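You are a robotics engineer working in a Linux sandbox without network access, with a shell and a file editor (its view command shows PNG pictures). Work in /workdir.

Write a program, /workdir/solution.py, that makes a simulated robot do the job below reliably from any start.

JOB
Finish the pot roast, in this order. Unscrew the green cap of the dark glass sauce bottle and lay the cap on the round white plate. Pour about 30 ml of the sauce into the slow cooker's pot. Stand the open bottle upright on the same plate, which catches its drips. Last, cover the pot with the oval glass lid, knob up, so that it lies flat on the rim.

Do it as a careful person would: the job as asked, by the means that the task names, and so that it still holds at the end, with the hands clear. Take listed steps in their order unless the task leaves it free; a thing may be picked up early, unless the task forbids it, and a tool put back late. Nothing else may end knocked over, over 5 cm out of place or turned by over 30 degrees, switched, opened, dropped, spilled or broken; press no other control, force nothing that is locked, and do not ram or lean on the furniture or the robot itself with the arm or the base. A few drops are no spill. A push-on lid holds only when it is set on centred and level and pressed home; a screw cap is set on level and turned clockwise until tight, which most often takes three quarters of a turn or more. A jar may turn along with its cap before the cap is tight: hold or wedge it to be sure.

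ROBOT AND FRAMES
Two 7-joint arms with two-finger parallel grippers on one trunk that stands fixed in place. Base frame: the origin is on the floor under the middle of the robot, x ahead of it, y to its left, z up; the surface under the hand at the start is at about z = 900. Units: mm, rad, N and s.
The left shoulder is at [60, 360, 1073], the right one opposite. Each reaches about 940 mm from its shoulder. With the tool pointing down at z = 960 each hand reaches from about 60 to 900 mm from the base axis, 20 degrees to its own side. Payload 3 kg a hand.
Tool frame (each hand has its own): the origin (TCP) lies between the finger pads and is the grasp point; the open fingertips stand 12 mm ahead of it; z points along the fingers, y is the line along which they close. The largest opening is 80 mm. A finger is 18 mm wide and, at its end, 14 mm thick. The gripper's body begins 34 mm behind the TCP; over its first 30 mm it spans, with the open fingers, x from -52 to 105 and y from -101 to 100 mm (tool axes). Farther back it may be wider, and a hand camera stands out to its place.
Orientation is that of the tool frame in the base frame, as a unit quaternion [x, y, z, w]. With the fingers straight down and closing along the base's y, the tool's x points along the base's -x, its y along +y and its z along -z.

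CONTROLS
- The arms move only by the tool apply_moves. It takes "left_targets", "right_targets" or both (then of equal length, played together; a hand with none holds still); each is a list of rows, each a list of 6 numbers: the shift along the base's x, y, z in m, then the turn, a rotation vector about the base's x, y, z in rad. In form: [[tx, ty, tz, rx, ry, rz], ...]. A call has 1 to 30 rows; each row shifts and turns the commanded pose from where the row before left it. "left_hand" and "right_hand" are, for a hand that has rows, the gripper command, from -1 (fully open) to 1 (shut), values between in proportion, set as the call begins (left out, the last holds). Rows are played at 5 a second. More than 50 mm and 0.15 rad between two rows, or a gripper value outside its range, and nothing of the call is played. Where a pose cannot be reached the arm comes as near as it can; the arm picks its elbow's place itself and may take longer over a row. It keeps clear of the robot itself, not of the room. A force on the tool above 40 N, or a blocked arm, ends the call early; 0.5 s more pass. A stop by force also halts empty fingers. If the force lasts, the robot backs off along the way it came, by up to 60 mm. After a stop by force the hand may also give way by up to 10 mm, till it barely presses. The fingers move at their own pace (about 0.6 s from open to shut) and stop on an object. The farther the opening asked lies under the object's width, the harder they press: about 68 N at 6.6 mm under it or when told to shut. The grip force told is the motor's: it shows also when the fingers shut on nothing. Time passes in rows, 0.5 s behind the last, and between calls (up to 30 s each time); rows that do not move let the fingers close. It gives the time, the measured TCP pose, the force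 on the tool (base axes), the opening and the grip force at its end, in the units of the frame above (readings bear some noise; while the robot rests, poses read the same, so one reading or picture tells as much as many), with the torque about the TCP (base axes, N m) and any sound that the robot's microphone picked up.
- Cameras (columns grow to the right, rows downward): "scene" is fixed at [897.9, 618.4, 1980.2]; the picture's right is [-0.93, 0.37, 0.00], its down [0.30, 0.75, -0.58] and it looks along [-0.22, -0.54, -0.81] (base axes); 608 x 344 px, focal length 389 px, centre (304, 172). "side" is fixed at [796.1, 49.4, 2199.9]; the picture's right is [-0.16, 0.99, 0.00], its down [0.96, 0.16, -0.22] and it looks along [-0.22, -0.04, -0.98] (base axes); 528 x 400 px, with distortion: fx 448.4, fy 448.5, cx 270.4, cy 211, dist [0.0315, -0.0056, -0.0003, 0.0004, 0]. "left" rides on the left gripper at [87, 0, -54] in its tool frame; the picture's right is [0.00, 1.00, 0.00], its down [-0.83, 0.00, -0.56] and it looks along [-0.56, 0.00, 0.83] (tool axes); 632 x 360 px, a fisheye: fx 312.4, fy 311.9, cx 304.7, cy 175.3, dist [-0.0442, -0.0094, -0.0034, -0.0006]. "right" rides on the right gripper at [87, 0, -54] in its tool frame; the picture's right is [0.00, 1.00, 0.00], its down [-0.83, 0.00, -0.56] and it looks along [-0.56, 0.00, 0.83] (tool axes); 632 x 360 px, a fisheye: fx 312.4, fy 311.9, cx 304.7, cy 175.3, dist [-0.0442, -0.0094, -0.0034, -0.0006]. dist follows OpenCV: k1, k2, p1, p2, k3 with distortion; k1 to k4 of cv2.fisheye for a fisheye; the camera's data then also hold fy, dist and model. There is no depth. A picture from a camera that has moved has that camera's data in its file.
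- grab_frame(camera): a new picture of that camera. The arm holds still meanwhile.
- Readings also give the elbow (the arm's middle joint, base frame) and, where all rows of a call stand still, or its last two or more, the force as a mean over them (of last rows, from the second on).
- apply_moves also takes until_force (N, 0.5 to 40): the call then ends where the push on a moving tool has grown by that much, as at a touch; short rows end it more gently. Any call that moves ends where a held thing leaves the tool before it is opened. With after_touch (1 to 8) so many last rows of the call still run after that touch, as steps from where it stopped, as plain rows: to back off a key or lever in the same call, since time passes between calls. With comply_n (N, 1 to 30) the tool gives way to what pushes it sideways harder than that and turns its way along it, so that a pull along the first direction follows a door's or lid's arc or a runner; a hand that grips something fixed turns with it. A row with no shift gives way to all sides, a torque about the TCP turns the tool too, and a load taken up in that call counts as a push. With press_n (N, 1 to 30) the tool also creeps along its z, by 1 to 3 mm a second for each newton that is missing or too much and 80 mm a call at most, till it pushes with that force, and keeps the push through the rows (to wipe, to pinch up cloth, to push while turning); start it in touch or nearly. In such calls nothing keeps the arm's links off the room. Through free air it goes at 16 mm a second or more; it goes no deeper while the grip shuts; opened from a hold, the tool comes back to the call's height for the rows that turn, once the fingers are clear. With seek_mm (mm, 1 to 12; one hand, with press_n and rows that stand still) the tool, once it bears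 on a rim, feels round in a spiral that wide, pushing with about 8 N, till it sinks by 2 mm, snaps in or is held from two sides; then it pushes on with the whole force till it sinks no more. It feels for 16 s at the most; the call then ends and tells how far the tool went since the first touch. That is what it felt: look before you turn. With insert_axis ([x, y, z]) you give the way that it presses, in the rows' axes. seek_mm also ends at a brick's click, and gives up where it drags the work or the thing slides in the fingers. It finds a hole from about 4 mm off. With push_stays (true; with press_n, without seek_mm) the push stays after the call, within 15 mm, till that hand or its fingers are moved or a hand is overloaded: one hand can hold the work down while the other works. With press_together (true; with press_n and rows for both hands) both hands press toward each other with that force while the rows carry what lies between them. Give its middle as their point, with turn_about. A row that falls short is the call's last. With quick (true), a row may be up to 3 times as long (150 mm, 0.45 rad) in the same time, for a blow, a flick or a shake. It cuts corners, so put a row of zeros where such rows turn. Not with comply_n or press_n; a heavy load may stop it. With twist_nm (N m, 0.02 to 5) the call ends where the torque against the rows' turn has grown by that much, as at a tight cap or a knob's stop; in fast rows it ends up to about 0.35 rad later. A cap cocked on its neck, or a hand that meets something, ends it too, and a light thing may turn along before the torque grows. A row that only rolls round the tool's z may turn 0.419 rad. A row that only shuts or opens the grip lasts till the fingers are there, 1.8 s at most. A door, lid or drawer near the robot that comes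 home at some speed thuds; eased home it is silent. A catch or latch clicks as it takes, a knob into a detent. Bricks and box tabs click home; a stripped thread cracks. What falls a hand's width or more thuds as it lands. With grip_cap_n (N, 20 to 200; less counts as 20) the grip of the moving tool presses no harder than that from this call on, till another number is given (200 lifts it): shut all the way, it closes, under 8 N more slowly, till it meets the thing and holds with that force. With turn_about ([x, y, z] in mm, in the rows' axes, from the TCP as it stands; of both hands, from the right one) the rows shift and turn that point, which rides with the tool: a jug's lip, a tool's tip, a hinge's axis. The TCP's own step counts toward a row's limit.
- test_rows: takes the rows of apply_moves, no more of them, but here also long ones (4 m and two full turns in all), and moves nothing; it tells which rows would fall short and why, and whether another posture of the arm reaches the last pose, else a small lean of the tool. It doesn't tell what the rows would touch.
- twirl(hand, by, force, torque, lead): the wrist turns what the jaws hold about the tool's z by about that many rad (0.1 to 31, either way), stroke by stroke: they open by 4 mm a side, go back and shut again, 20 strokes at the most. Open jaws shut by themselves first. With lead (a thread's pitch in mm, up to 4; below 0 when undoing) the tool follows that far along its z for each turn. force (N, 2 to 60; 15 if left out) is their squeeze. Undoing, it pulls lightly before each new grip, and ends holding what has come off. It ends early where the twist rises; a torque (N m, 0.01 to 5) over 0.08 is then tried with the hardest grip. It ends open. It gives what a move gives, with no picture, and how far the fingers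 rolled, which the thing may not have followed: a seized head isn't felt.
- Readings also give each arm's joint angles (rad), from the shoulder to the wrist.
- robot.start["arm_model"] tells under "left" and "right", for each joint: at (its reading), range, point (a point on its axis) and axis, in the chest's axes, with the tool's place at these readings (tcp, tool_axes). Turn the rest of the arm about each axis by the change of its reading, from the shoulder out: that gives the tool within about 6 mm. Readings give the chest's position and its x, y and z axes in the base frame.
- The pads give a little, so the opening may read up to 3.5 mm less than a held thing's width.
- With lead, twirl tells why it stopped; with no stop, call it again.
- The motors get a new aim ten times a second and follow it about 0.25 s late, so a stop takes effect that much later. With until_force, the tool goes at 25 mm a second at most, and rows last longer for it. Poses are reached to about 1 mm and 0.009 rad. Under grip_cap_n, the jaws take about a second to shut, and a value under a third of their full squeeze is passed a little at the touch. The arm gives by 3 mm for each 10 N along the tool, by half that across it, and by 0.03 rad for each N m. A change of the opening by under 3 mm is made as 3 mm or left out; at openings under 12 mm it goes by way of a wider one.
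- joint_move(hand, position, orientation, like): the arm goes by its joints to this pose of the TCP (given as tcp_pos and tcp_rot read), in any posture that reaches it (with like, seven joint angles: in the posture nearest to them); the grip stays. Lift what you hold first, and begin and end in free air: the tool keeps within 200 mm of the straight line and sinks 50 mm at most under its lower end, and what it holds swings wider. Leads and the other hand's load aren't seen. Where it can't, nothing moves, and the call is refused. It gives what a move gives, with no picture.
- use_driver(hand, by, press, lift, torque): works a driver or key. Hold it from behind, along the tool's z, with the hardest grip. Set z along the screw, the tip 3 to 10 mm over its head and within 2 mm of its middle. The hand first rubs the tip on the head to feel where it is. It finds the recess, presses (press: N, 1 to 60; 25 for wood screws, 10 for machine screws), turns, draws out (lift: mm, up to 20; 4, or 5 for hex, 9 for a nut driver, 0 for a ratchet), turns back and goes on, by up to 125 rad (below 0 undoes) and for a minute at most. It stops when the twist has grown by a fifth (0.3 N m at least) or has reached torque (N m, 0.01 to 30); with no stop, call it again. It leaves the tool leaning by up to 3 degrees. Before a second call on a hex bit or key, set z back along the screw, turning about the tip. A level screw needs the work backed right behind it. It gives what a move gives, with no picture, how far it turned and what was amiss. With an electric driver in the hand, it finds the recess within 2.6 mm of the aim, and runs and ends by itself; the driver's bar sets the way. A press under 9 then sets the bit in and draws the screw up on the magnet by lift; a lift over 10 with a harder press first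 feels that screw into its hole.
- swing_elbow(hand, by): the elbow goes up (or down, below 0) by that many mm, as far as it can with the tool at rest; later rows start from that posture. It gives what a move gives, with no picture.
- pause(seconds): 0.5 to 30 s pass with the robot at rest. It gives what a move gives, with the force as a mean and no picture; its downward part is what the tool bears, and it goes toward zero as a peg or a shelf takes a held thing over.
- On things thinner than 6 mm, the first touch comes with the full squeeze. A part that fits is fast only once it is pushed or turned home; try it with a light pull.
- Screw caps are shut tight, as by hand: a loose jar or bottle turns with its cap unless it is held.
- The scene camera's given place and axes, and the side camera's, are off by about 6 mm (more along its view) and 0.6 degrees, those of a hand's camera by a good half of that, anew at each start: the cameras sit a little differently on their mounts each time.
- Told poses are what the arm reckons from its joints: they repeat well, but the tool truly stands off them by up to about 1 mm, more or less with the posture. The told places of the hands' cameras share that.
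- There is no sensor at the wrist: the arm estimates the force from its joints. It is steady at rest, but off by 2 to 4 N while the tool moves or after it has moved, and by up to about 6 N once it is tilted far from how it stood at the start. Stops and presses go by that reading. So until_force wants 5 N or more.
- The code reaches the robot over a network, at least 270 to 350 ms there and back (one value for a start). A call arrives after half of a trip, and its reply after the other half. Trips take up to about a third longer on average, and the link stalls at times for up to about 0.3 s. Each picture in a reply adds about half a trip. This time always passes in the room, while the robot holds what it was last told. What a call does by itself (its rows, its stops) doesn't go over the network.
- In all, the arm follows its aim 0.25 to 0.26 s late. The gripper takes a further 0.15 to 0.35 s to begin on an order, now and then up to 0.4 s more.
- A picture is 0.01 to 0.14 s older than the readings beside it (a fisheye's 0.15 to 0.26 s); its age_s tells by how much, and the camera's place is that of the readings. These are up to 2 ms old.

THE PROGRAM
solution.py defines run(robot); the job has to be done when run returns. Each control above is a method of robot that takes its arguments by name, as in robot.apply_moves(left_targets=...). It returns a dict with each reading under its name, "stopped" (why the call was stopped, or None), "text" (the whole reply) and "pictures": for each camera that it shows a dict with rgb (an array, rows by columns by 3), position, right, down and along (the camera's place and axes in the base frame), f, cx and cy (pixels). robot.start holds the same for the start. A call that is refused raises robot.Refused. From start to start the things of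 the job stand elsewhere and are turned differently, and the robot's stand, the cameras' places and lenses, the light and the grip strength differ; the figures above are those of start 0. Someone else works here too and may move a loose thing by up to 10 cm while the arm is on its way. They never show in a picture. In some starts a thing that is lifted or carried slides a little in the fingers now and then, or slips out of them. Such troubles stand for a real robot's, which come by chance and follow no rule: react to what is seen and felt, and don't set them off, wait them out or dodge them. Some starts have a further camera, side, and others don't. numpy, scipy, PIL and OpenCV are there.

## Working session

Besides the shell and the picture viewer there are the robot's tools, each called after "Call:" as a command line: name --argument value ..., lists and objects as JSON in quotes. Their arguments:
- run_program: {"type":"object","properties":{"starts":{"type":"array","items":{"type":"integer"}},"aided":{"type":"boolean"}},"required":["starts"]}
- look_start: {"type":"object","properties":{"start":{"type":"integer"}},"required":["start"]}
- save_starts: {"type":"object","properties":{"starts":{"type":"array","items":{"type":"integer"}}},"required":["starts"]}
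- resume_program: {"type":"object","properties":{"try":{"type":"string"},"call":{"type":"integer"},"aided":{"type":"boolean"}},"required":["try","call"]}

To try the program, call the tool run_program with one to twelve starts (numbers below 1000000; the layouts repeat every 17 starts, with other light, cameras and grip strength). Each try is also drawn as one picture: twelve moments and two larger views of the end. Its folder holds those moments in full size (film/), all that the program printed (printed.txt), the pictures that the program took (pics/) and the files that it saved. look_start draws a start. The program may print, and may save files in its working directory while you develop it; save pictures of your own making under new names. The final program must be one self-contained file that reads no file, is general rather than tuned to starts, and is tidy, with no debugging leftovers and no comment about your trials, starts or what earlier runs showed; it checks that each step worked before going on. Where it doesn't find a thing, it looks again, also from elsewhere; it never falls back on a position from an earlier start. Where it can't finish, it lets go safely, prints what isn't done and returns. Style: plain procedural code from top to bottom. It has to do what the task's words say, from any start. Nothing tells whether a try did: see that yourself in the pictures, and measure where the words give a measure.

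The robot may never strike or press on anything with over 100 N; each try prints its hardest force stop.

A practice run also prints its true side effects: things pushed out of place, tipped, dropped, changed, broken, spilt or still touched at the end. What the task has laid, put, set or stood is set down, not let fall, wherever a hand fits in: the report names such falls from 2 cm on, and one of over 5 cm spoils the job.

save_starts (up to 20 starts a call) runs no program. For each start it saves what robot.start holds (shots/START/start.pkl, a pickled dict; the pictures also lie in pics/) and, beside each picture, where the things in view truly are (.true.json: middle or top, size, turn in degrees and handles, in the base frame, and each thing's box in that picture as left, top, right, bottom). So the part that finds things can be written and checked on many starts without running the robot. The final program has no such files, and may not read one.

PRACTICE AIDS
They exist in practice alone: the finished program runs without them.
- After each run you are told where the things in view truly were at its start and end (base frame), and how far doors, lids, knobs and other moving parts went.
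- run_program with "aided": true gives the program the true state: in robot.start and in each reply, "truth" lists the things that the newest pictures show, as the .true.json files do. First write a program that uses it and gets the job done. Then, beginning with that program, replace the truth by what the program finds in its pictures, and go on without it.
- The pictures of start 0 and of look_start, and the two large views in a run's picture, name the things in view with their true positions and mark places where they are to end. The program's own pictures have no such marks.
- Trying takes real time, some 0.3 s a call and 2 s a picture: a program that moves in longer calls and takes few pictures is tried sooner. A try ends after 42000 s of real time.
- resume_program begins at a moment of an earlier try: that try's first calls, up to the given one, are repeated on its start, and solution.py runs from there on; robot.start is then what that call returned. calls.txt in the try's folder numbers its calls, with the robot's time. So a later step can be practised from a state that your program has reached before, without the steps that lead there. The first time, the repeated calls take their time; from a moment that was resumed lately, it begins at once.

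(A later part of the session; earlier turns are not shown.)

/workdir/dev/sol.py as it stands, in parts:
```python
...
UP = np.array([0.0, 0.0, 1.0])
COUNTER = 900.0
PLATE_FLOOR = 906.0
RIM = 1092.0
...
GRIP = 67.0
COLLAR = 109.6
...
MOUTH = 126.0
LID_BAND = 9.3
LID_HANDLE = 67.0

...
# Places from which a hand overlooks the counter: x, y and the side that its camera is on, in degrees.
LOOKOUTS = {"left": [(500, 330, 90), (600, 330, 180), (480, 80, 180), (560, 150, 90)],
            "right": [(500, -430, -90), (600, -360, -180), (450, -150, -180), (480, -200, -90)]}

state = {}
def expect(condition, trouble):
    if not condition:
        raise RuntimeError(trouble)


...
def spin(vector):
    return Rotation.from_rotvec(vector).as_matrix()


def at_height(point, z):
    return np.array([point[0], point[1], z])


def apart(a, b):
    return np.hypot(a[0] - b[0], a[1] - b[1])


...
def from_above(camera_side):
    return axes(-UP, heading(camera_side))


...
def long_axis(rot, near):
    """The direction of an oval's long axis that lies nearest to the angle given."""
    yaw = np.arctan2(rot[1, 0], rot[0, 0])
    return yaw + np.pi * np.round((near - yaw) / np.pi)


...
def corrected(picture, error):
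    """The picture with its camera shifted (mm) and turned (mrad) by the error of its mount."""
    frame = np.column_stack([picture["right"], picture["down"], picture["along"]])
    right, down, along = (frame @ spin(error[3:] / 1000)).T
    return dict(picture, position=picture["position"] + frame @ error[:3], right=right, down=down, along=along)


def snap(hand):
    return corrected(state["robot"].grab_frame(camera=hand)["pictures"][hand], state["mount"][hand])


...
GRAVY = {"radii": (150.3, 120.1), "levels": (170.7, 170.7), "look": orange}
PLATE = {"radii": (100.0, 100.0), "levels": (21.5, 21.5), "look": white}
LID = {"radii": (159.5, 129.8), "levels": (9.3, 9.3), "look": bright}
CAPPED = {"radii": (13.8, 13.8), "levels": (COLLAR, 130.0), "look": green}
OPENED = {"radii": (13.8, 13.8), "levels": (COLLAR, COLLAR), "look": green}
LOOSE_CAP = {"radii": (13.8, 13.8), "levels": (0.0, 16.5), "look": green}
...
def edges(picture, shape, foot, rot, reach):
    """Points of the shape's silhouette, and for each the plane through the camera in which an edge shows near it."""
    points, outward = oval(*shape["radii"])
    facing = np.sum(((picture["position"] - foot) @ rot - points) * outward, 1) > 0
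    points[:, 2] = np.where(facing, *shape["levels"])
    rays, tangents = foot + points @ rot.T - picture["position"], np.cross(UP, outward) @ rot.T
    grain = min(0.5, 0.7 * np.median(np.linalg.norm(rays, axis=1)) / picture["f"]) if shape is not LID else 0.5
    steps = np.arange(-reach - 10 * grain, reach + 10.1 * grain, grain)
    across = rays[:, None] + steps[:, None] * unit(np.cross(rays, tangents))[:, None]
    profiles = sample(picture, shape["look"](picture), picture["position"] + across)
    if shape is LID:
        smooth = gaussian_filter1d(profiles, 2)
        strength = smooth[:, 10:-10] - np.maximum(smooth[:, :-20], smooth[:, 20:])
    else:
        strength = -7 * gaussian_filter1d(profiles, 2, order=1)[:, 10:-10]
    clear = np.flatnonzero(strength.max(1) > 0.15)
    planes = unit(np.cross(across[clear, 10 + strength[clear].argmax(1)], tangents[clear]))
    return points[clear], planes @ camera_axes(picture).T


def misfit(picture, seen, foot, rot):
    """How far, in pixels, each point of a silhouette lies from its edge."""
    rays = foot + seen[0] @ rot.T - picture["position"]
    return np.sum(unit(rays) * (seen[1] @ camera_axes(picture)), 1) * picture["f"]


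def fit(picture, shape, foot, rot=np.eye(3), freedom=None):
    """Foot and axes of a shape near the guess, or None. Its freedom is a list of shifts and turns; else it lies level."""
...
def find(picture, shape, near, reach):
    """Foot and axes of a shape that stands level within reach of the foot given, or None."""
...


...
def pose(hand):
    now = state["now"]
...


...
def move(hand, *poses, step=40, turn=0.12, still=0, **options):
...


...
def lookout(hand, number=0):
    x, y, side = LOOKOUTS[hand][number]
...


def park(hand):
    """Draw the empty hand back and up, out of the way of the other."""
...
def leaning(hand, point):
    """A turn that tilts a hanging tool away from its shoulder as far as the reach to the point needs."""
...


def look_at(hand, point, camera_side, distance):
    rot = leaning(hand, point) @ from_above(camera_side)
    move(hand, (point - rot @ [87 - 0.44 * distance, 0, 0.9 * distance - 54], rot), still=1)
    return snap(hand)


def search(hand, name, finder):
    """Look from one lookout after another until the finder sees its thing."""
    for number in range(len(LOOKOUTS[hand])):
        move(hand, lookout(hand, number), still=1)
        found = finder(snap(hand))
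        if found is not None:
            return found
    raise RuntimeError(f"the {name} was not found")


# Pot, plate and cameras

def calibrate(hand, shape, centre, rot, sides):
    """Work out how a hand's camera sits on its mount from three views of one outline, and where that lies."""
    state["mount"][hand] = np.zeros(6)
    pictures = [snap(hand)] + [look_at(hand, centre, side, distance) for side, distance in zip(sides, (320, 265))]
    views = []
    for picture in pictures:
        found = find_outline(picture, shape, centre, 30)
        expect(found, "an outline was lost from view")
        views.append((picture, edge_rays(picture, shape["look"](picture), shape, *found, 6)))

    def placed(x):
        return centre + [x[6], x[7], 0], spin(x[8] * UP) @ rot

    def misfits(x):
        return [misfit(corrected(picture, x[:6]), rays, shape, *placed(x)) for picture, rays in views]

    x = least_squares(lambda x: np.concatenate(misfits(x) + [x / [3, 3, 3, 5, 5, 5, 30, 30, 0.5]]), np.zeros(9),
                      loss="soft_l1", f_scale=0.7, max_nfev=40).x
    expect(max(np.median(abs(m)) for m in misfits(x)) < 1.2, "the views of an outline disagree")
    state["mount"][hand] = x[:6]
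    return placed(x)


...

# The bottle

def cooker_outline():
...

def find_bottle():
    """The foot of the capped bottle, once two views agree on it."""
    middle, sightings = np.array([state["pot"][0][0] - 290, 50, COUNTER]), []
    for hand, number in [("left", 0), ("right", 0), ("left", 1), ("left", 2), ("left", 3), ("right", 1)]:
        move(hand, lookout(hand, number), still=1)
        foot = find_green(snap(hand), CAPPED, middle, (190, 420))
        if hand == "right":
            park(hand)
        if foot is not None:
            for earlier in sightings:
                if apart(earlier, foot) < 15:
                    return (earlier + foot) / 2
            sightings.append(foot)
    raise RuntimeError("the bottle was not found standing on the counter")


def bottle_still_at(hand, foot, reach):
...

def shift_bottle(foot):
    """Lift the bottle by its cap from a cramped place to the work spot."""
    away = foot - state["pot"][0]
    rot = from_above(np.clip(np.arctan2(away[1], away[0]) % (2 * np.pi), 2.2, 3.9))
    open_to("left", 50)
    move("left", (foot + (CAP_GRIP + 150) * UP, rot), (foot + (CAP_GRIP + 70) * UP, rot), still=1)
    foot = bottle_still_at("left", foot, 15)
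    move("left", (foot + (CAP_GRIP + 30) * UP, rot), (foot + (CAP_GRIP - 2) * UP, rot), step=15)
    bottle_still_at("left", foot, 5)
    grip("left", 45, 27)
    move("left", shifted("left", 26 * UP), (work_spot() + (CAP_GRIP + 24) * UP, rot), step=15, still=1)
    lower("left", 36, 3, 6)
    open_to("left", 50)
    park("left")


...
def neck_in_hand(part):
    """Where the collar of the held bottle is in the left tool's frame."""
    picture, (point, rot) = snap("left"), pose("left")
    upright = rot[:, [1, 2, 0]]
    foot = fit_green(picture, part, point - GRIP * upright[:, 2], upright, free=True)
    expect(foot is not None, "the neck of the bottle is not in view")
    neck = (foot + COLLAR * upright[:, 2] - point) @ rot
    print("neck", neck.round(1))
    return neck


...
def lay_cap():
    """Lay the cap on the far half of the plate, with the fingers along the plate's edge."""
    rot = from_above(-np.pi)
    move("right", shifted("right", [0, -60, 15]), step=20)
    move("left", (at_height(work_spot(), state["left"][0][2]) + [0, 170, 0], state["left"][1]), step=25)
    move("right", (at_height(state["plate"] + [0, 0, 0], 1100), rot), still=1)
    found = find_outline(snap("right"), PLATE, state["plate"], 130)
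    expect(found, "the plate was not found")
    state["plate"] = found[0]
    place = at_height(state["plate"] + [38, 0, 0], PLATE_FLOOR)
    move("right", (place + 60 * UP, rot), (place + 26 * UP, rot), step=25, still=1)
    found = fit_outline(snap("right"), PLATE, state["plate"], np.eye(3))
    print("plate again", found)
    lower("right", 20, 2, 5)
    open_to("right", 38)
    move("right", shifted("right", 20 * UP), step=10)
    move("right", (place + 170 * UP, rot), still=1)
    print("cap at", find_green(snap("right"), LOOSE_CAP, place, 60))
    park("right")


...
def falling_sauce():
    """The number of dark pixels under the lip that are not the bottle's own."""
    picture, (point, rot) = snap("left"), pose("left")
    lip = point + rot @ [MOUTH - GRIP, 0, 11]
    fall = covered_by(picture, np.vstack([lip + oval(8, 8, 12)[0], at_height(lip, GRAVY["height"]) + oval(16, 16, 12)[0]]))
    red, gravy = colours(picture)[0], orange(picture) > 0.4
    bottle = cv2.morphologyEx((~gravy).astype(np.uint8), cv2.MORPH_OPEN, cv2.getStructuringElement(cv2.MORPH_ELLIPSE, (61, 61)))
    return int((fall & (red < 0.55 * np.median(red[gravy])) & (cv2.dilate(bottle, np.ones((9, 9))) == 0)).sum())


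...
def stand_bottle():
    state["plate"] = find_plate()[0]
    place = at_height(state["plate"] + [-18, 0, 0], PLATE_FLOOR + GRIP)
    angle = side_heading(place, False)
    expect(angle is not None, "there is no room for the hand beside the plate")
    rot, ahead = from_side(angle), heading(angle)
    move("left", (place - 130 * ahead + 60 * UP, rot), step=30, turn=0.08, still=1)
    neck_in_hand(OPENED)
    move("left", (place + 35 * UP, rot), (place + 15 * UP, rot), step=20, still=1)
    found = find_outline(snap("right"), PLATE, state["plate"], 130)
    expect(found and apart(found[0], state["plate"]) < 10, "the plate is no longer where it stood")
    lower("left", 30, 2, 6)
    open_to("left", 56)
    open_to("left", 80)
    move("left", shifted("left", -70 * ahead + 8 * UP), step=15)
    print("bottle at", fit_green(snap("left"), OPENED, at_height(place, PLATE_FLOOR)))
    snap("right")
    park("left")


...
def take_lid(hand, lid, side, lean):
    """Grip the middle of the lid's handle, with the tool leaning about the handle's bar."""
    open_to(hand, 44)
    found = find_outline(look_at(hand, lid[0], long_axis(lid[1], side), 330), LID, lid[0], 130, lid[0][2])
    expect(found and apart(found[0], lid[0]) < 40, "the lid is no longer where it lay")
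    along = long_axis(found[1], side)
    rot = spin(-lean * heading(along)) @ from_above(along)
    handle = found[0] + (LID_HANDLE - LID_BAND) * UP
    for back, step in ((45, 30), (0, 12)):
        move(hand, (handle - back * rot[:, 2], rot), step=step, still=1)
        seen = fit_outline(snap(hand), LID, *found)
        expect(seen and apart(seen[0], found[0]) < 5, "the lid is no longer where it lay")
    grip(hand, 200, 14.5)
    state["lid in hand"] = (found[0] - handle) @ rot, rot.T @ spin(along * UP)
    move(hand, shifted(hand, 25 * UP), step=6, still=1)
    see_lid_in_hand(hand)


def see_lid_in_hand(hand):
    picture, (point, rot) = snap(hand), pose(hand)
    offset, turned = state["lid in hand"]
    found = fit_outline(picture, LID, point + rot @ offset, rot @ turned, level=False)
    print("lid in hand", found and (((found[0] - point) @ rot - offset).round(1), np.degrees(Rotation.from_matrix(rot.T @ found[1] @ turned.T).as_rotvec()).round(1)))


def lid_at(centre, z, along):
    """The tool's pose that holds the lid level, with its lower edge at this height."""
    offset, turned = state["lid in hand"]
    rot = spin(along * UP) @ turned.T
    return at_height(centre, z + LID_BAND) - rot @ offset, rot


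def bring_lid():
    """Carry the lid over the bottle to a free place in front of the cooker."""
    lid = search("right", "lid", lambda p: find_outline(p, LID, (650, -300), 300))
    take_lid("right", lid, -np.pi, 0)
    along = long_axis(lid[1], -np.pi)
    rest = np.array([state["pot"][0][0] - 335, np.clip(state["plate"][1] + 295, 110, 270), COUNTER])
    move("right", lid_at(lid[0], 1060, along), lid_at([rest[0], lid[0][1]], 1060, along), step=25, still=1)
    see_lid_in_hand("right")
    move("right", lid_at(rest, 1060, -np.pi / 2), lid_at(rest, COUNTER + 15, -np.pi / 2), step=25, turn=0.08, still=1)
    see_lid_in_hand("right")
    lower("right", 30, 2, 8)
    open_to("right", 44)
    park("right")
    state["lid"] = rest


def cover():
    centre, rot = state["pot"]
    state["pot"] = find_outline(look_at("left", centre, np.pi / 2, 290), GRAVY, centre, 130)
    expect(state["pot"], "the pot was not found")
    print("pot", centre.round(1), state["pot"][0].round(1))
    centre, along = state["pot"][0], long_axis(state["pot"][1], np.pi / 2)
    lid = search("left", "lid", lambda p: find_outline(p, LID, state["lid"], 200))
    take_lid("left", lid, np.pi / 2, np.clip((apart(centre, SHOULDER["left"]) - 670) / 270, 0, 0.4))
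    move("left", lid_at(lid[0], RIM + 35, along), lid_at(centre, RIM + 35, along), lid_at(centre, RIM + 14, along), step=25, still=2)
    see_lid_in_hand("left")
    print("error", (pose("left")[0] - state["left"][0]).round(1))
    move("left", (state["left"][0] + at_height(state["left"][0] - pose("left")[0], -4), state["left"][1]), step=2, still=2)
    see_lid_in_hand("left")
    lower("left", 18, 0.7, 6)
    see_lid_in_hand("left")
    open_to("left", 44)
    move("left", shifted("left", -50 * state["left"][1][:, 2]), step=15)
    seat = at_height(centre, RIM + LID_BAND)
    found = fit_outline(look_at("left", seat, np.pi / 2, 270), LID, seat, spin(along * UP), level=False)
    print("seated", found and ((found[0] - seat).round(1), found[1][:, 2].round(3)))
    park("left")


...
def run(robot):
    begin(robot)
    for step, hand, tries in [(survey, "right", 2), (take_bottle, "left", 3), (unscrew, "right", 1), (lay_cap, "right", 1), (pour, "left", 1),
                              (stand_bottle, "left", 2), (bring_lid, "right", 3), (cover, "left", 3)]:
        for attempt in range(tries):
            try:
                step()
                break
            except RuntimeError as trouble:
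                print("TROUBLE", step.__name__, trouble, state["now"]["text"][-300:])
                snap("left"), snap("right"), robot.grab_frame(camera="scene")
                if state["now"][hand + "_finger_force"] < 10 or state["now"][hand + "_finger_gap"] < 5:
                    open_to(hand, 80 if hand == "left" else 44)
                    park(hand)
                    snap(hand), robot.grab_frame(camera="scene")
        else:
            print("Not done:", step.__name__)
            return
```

```bash
cd /workdir; python - <<'E'
s=open('dev/sol.py').read()
s=s.replace('''    facing = np.sum(((picture["position"] - foot) @ rot - points) * outward, 1) > 0
    points[:, 2] = np.where(facing, *shape["levels"])
''','''    facing = np.sum(((picture["position"] - foot) @ rot - points) * outward, 1)
    points[:, 2] = np.where(facing > 0, *shape["levels"])
''')
s=s.replace('''    clear = np.flatnonzero(strength.max(1) > 0.15)
''','''    behind_neck = (facing < 0.6 * facing.min()) & (shape is OPENED)
    clear = np.flatnonzero((strength.max(1) > 0.15) & ~behind_neck)
''')
a=s.index('def look_at('); 
s=s[:a]+'''def look_at(hand, point, camera_side, distance):
    rot = leaning(hand, point) @ from_above(camera_side)
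    move(hand, (point - rot @ [87 - 0.44 * distance, 0, 0.9 * distance - 54], rot), still=1)
    return snap(hand)


def search(hand, name, shape, near, reach):
    """Look from one lookout after another until the shape shows on the counter near this place."""
    for number in range(len(LOOKOUTS[hand])):
        move(hand, lookout(hand, number), still=1)
        found = find(snap(hand), shape, at_height(near, COUNTER), reach)
        if found:
            return found
    raise RuntimeError(f"the {name} was not found")


def still_at(hand, name, shape, foot, allowed):
    """Look once more before acting, since someone may have moved the thing."""
    found = find(snap(hand), shape, foot, allowed + 5)
    expect(found and apart(found[0], foot) < allowed, f"the {name} is no longer where it was")
    return found[0]


# Pot, plate and cameras

def mount_error(pictures, shape, foot, rot):
    """How a camera sits on its mount, from several views of one shape, and where that shape is."""
    views = []
    for picture in pictures:
        found = find(picture, shape, foot, 30)
        expect(found, "a landmark was lost from view")
        views.append((picture, edges(picture, shape, *found, 5)))

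    def placed(x):
        return foot + [x[6], x[7], 0], spin(x[8] * UP) @ rot

    def misfits(x):
        return [misfit(corrected(picture, x[:6]), seen, *placed(x)) for picture, seen in views]

    x = least_squares(lambda x: np.concatenate(misfits(x) + [x / [3, 3, 3, 5, 5, 5, 30, 30, 0.5]]), np.zeros(9),
                      loss="soft_l1", f_scale=0.7, max_nfev=40).x
    if state.get("why"): print([np.median(abs(m)).round(2) for m in misfits(x)])
    expect(max(np.median(abs(m)) for m in misfits(x)) < 1.5, "the views of a landmark disagree")
    return x[:6], placed(x)


def calibrate(hand, shape, found, sides):
    state["mount"][hand] = np.zeros(6)
    middle = found[0] + shape["levels"][0] * UP
    pictures = [snap(hand)] + [look_at(hand, middle, np.radians(side), far) for side, far in zip(sides, (320, 280, 265))]
    state["mount"][hand], found = mount_error(pictures, shape, *found)
    return found


def find_plate():
    return search("right", "plate", PLATE, (430, -200), (250, 350))


def survey():
    move("right", lookout("right"))
    state["pot"] = calibrate("left", GRAVY, search("left", "pot", GRAVY, (750, 150), 220), (160, 240, 90))
    move("left", lookout("left"))
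    state["plate"] = calibrate("right", PLATE, find_plate(), (-160, -240, -90))[0]
    state["calibrated"] = True
    print("mount", state["mount"]["left"], state["mount"]["right"], state["pot"][0], np.degrees(long_axis(state["pot"][1], 1.5)).round(1), state["plate"])


def work_spot():
    """A free place on the counter in front of the cooker, which both hands reach."""
    return np.array([state["pot"][0][0] - 320, np.clip(state["plate"][1] + 160, 30, 200), COUNTER])


'''+s[s.index('# The bottle\n'):]
a=s.index('def find_bottle():'); b=s.index('def shift_bottle')
s=s[:a]+'''def find_bottle():
    """The foot of the capped bottle, once two views agree on it."""
    middle, sightings = np.array([state["pot"][0][0] - 290, 50, COUNTER]), []
    for hand, number in [("left", 0), ("right", 0), ("left", 1), ("left", 2), ("left", 3), ("right", 1)]:
        move(hand, lookout(hand, number), still=1)
        found = find(snap(hand), CAPPED, middle, (190, 420))
        if hand == "right":
            park(hand)
        if found:
            if any(apart(earlier, found[0]) < 15 for earlier in sightings):
                return found[0]
            sightings.append(found[0])
    raise RuntimeError("the bottle was not found standing on the counter")


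'''+s[b:]
import re
s=re.sub(r'bottle_still_at\(("\w+"), foot, (\d+)\)',r'still_at(\1, "bottle", CAPPED, foot, \2)',s)
s=s.replace('''    foot = fit_green(picture, part, point - GRIP * upright[:, 2], upright, free=True)
    expect(foot is not None, "the neck of the bottle is not in view")
    neck = (foot + COLLAR * upright[:, 2] - point) @ rot
''','''    found = fit(picture, part, point - GRIP * upright[:, 2], upright, 20 * np.eye(3, 6))
    expect(found, "the neck of the bottle is not in view")
    neck = (found[0] + COLLAR * upright[:, 2] - point) @ rot
''')
s=s.replace('find_outline(snap("right"), PLATE, state["plate"], 130)','find(snap("right"), PLATE, state["plate"], 130)')
s=s.replace('''    found = fit_outline(snap("right"), PLATE, state["plate"], np.eye(3))
    print("plate again", found)''','''    print("plate again", fit(snap("right"), PLATE, state["plate"]))''')
s=s.replace('find_green(snap("right"), LOOSE_CAP, place, 60)','find(snap("right"), LOOSE_CAP, place, 60)')
s=s.replace('GRAVY["height"]','COUNTER + GRAVY["levels"][0]')
s=s.replace('fit_green(snap("left"), OPENED, at_height(place, PLATE_FLOOR))','fit(snap("left"), OPENED, at_height(place, PLATE_FLOOR))')
s=s.replace('''    found = find(snap("right"), PLATE, state["plate"], 130)
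    expect(found and apart(found[0], state["plate"]) < 10, "the plate is no longer where it stood")
''','''    still_at("right", "plate", PLATE, state["plate"], 10)
''')
s=s.replace('''    found = find_outline(look_at(hand, lid[0], long_axis(lid[1], side), 330), LID, lid[0], 130, lid[0][2])''','''    found = find(look_at(hand, lid[0], long_axis(lid[1], side), 340), LID, lid[0], 130)''')
s=s.replace('handle = found[0] + (LID_HANDLE - LID_BAND) * UP','handle = found[0] + LID_HANDLE * UP').replace('fit_outline(snap(hand), LID, *found)','fit(snap(hand), LID, *found)')
a=s.index('def see_lid_in_hand'); b=s.index('def lid_at')
s=s[:a]+'''def see_lid_in_hand(hand):
    picture, (point, rot) = snap(hand), pose(hand)
    offset, turned = state["lid in hand"]
    along, across, up = (rot @ turned).T
    turns = [np.r_[np.cross(axis, -LID_HANDLE * up), axis] * 0.05 for axis in (along, across)]
    found = fit(picture, LID, point + rot @ offset, rot @ turned, [np.r_[5 * along, 0, 0, 0], np.r_[3 * up, 0, 0, 0]] + turns)
    print("lid in hand", found and (((found[0] - point) @ rot - offset), np.degrees(Rotation.from_matrix(rot.T @ found[1] @ turned.T).as_rotvec())))


'''+s[b:]
s=s.replace('at_height(centre, z + LID_BAND) - rot @ offset','at_height(centre, z) - rot @ offset')
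s=s.replace('search("right", "lid", lambda p: find_outline(p, LID, (650, -300), 300))','search("right", "lid", LID, (650, -300), 300)')
s=s.replace('find_outline(look_at("left", centre, np.pi / 2, 290), GRAVY, centre, 130)','find(look_at("left", at_height(centre, RIM), np.pi / 2, 270), GRAVY, centre, 130)')
s=s.replace('search("left", "lid", lambda p: find_outline(p, LID, state["lid"], 200))','search("left", "lid", LID, state["lid"], 200)')
s=s.replace('seat = at_height(centre, RIM + LID_BAND)','seat = at_height(centre, RIM)').replace('fit_outline(look_at("left", seat, np.pi / 2, 270), LID, seat, spin(along * UP), level=False)','fit(look_at("left", seat, np.pi / 2, 270), LID, seat, spin(along * UP), np.diag([10, 10, 5, 0.05, 0.05, 0.1]))')
s=s.replace('LID_BAND = 9.3\n','')
s=s.replace('''LOOKOUTS = {"left": [(500, 330, 90), (600, 330, 180), (480, 80, 180), (560, 150, 90)],
            "right": [(500, -430, -90), (600, -360, -180), (450, -150, -180), (480, -200, -90)]}''','''LOOKOUTS = {"left": [(500, 330, 90), (370, 250, 180), (600, 330, 180), (370, 0, 180)],
            "right": [(500, -430, -90), (370, -250, -180), (600, -360, -180), (480, -200, -90)]}''')
s=s.replace(', state["now"]["text"][-300:])',')').replace('''print("plate again", fit(snap("right"), PLATE, state["plate"]))''','''print("plate again", (fit(snap("right"), PLATE, state["plate"]) or [None])[0])''')
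s=s.replace('find(snap("right"), LOOSE_CAP, place, 60))','(find(snap("right"), LOOSE_CAP, place, 60) or [None])[0])').replace('fit(snap("left"), OPENED, at_height(place, PLATE_FLOOR)))','(fit(snap("left"), OPENED, at_height(place, PLATE_FLOOR)) or [None])[0])').replace('found[1][:, 2].round(3)','np.degrees(found[1][:2, 2])')
open('dev/sol.py','w').write(s)
E
grep -n 'find_outline\|fit_outline\|fit_green\|find_green' dev/sol.py
cat > /tmp/t3.py <<'E'
import sys,time,re; sys.path.insert(0,'/workdir/dev')
from sol import *; import sol; from data import *
np.set_printoptions(precision=1,suppress=True,linewidth=170)
state['calibrated']=False; state['why']=False
for r in sys.argv[1:]:
    L=log(r); T=L[7]['all']
    for cam,shape,name in (('left',GRAVY,'pot rim'),('right',PLATE,'side plate')):
        P=[e['pic'] for e in L[:8] if e['cam']==cam][1:]
        t=at_height(C(T[name]),900); f=find(P[0],shape,t,200)
        state['why']=False; x,f=mount_error(P,shape,*f); print(r,cam,len(P),x,f[0]-t,np.degrees(long_axis(f[1],1.5)).round(1))
E
OMP_NUM_THREADS=1 timeout 300 python /tmp/t3.py 014_start2 014_start9 014_start12 014_start16; python - <<'E'
import sys; sys.path.insert(0,'/workdir/dev')
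from sol import *; import kin
for pot in [(700,100),(700,200),(750,100),(800,150),(800,200),(800,100)]:
    q=np.array([0.36,-0.26,-0.23,1.57,-0.06,1.83,-1.45]); o=[]
    for side,far in zip((160,240,90),(320,280,265)):
        pt=np.array([*pot,1070.7]); rot=leaning('left',pt)@from_above(np.radians(side)); p=pt-rot@[87-.44*far,0,.9*far-54]
        q,ok=kin.ik('left',p,rot,q); o.append((ok,q[3].round(2),q[6].round(2)))
    print(pot,*[f"{a} {b} {c} |" for a,b,c in o])
print(kin.AM['right']['range'])
E
```

```text
014_start2 left 3 [ 1.5  2.6 -2.6 -4.8 -2.1 -6.7] [ 2.  -0.9  0. ] 89.5
014_start2 right 3 [ -0.3  -2.6   1.1 -12.3  -0.9   0.8] [0.7 0.4 0. ] 0.3
014_start9 left 3 [-0.2  0.3  0.5 -7.4  0.8  0.3] [ 0.3 -0.6  0. ] 90.3
014_start9 right 3 [-3.5 -0.3  1.  -5.2  8.3  7. ] [ 0.1 -0.1  0. ] -0.3
014_start12 left 3 [-0.7  1.  -4.1 -3.1 -1.1 -3.7] [ 1.1 -0.2  0. ] 89.7
014_start12 right 3 [ 0.3 -0.2  0.5  0.2  0.1 -0. ] [0.9 3.  0. ] 0.7
014_start16 left 3 [ 0.2 -1.2  3.5 -5.  -1.1  4.8] [-0.1 -0.3  0. ] 90.2
014_start16 right 3 [ 3.1  2.9 -3.8 -7.9 -0.   3.7] [ 0.2 -0.1  0. ] 170.6
(700, 100) True 1.3 0.04 | True 1.12 1.47 | True 1.22 -1.21 |
(700, 200) True 1.27 -0.13 | True 1.16 1.31 | True 1.21 -1.37 |
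(750, 100) True 1.34 0.01 | True 1.12 1.43 | True 1.2 -1.24 |
(800, 150) True 1.37 -0.09 | True 1.14 1.33 | True 1.17 -1.33 |
(800, 200) True 1.36 -0.17 | True 1.16 1.26 | True 1.16 -1.4 |
(800, 100) True 1.38 -0.02 | True 1.12 1.4 | True 1.18 -1.26 |
[[-2.86234, 2.86234], [-1.72788, 1.72788], [-2.86234, 2.86234], [0.10472, 3.03687], [-2.86234, 2.86234], [-0.57596, 3.12414], [-3.64774, 2.07694]]
```

```bash
cd /workdir && wc -l dev/sol.py && cat solution.py && cat dev/wrap.py
```

```text
707 dev/sol.py
import sys; sys.path.insert(0,'/workdir/dev')
import sol, wrap
def run(robot):
    w=wrap.Wrap(robot); sol.state['dry']=True; w.hook(sol)
    try: sol.run(w)
    finally: w.save()
import pickle, numpy as np
class Wrap:
    def __init__(s,robot,verbose=True):
        s.r=robot; s.start=robot.start; s.Refused=robot.Refused; s.log=[]; s.truth={}; s.n=0; s.last=robot.start
        s.f=open('trace.txt','w'); s.upd(robot.start)
    def upd(s,r):
        for t in r.get('truth',[]): s.truth[t['name']]=t
    def __getattr__(s,name):
        def f(**k):
            s.n+=1
            try: r=getattr(s.r,name)(**k)
            except Exception as e:
                print(s.n,name,'EXC',e,file=s.f,flush=True); raise
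            s.upd(r)
            if 'left_tcp_pos' in r:
                s.last=r
                hs=[h for h in('left','right') if h+'_targets' in k or k.get('hand')==h] or ['left']
                o={a:(len(b) if 'targets' in a else b) for a,b in k.items() if a not in('position','orientation','like')}
                ex={a:b for a,b in r.items() if not a.startswith(('left','right','chest')) and a not in('stopped','text','t','truth','pictures')}
                print(s.n,r['t'],name,o,*[f"{h[0]} {r[h+'_tcp_pos']} F{r[h+'_ft_force']} gap {r[h+'_finger_gap']}/{r[h+'_finger_force']} q{[round(v,2) for v in r[h+'_joint angles']]}" for h in hs],r['stopped'] or '',ex or '',file=s.f,flush=True)
            elif name=='grab_frame':
                c=k['camera']; tr={t['name']:t for t in r.get('truth',[])}
                keep={a:b for a,b in s.last.items() if a.startswith(('left','right')) or a=='t'}
                s.log.append(dict(n=s.n,cam=c,pic=r['pictures'][c],truth=tr,state=keep,mount=dict(s.sol.state['mount']).get(c) if 'sol' in s.__dict__ else None))
                print(s.n,'pic',c,[(n[:6],t['centre'],t['yaw'],t['tilt']) for n,t in tr.items() if n in('browning sauce bottle','bottle cap','glass lid','side plate')],file=s.f,flush=True)
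            else: print(s.n,name,r['text'][:300],file=s.f,flush=True)
            return r
        return f
    def save(s):
        pickle.dump(s.log,open('log.pkl','wb'))
    def hook(s,sol):
        s.sol=sol; np.set_printoptions(precision=1,suppress=True,linewidth=200)
        def p(*a):
            print('#',*a,file=s.f,flush=True)
            if str(a[0]).startswith(('Not done','Done','TROUBLE')): print(s.n,*a[:3])
        sol.print=p
```

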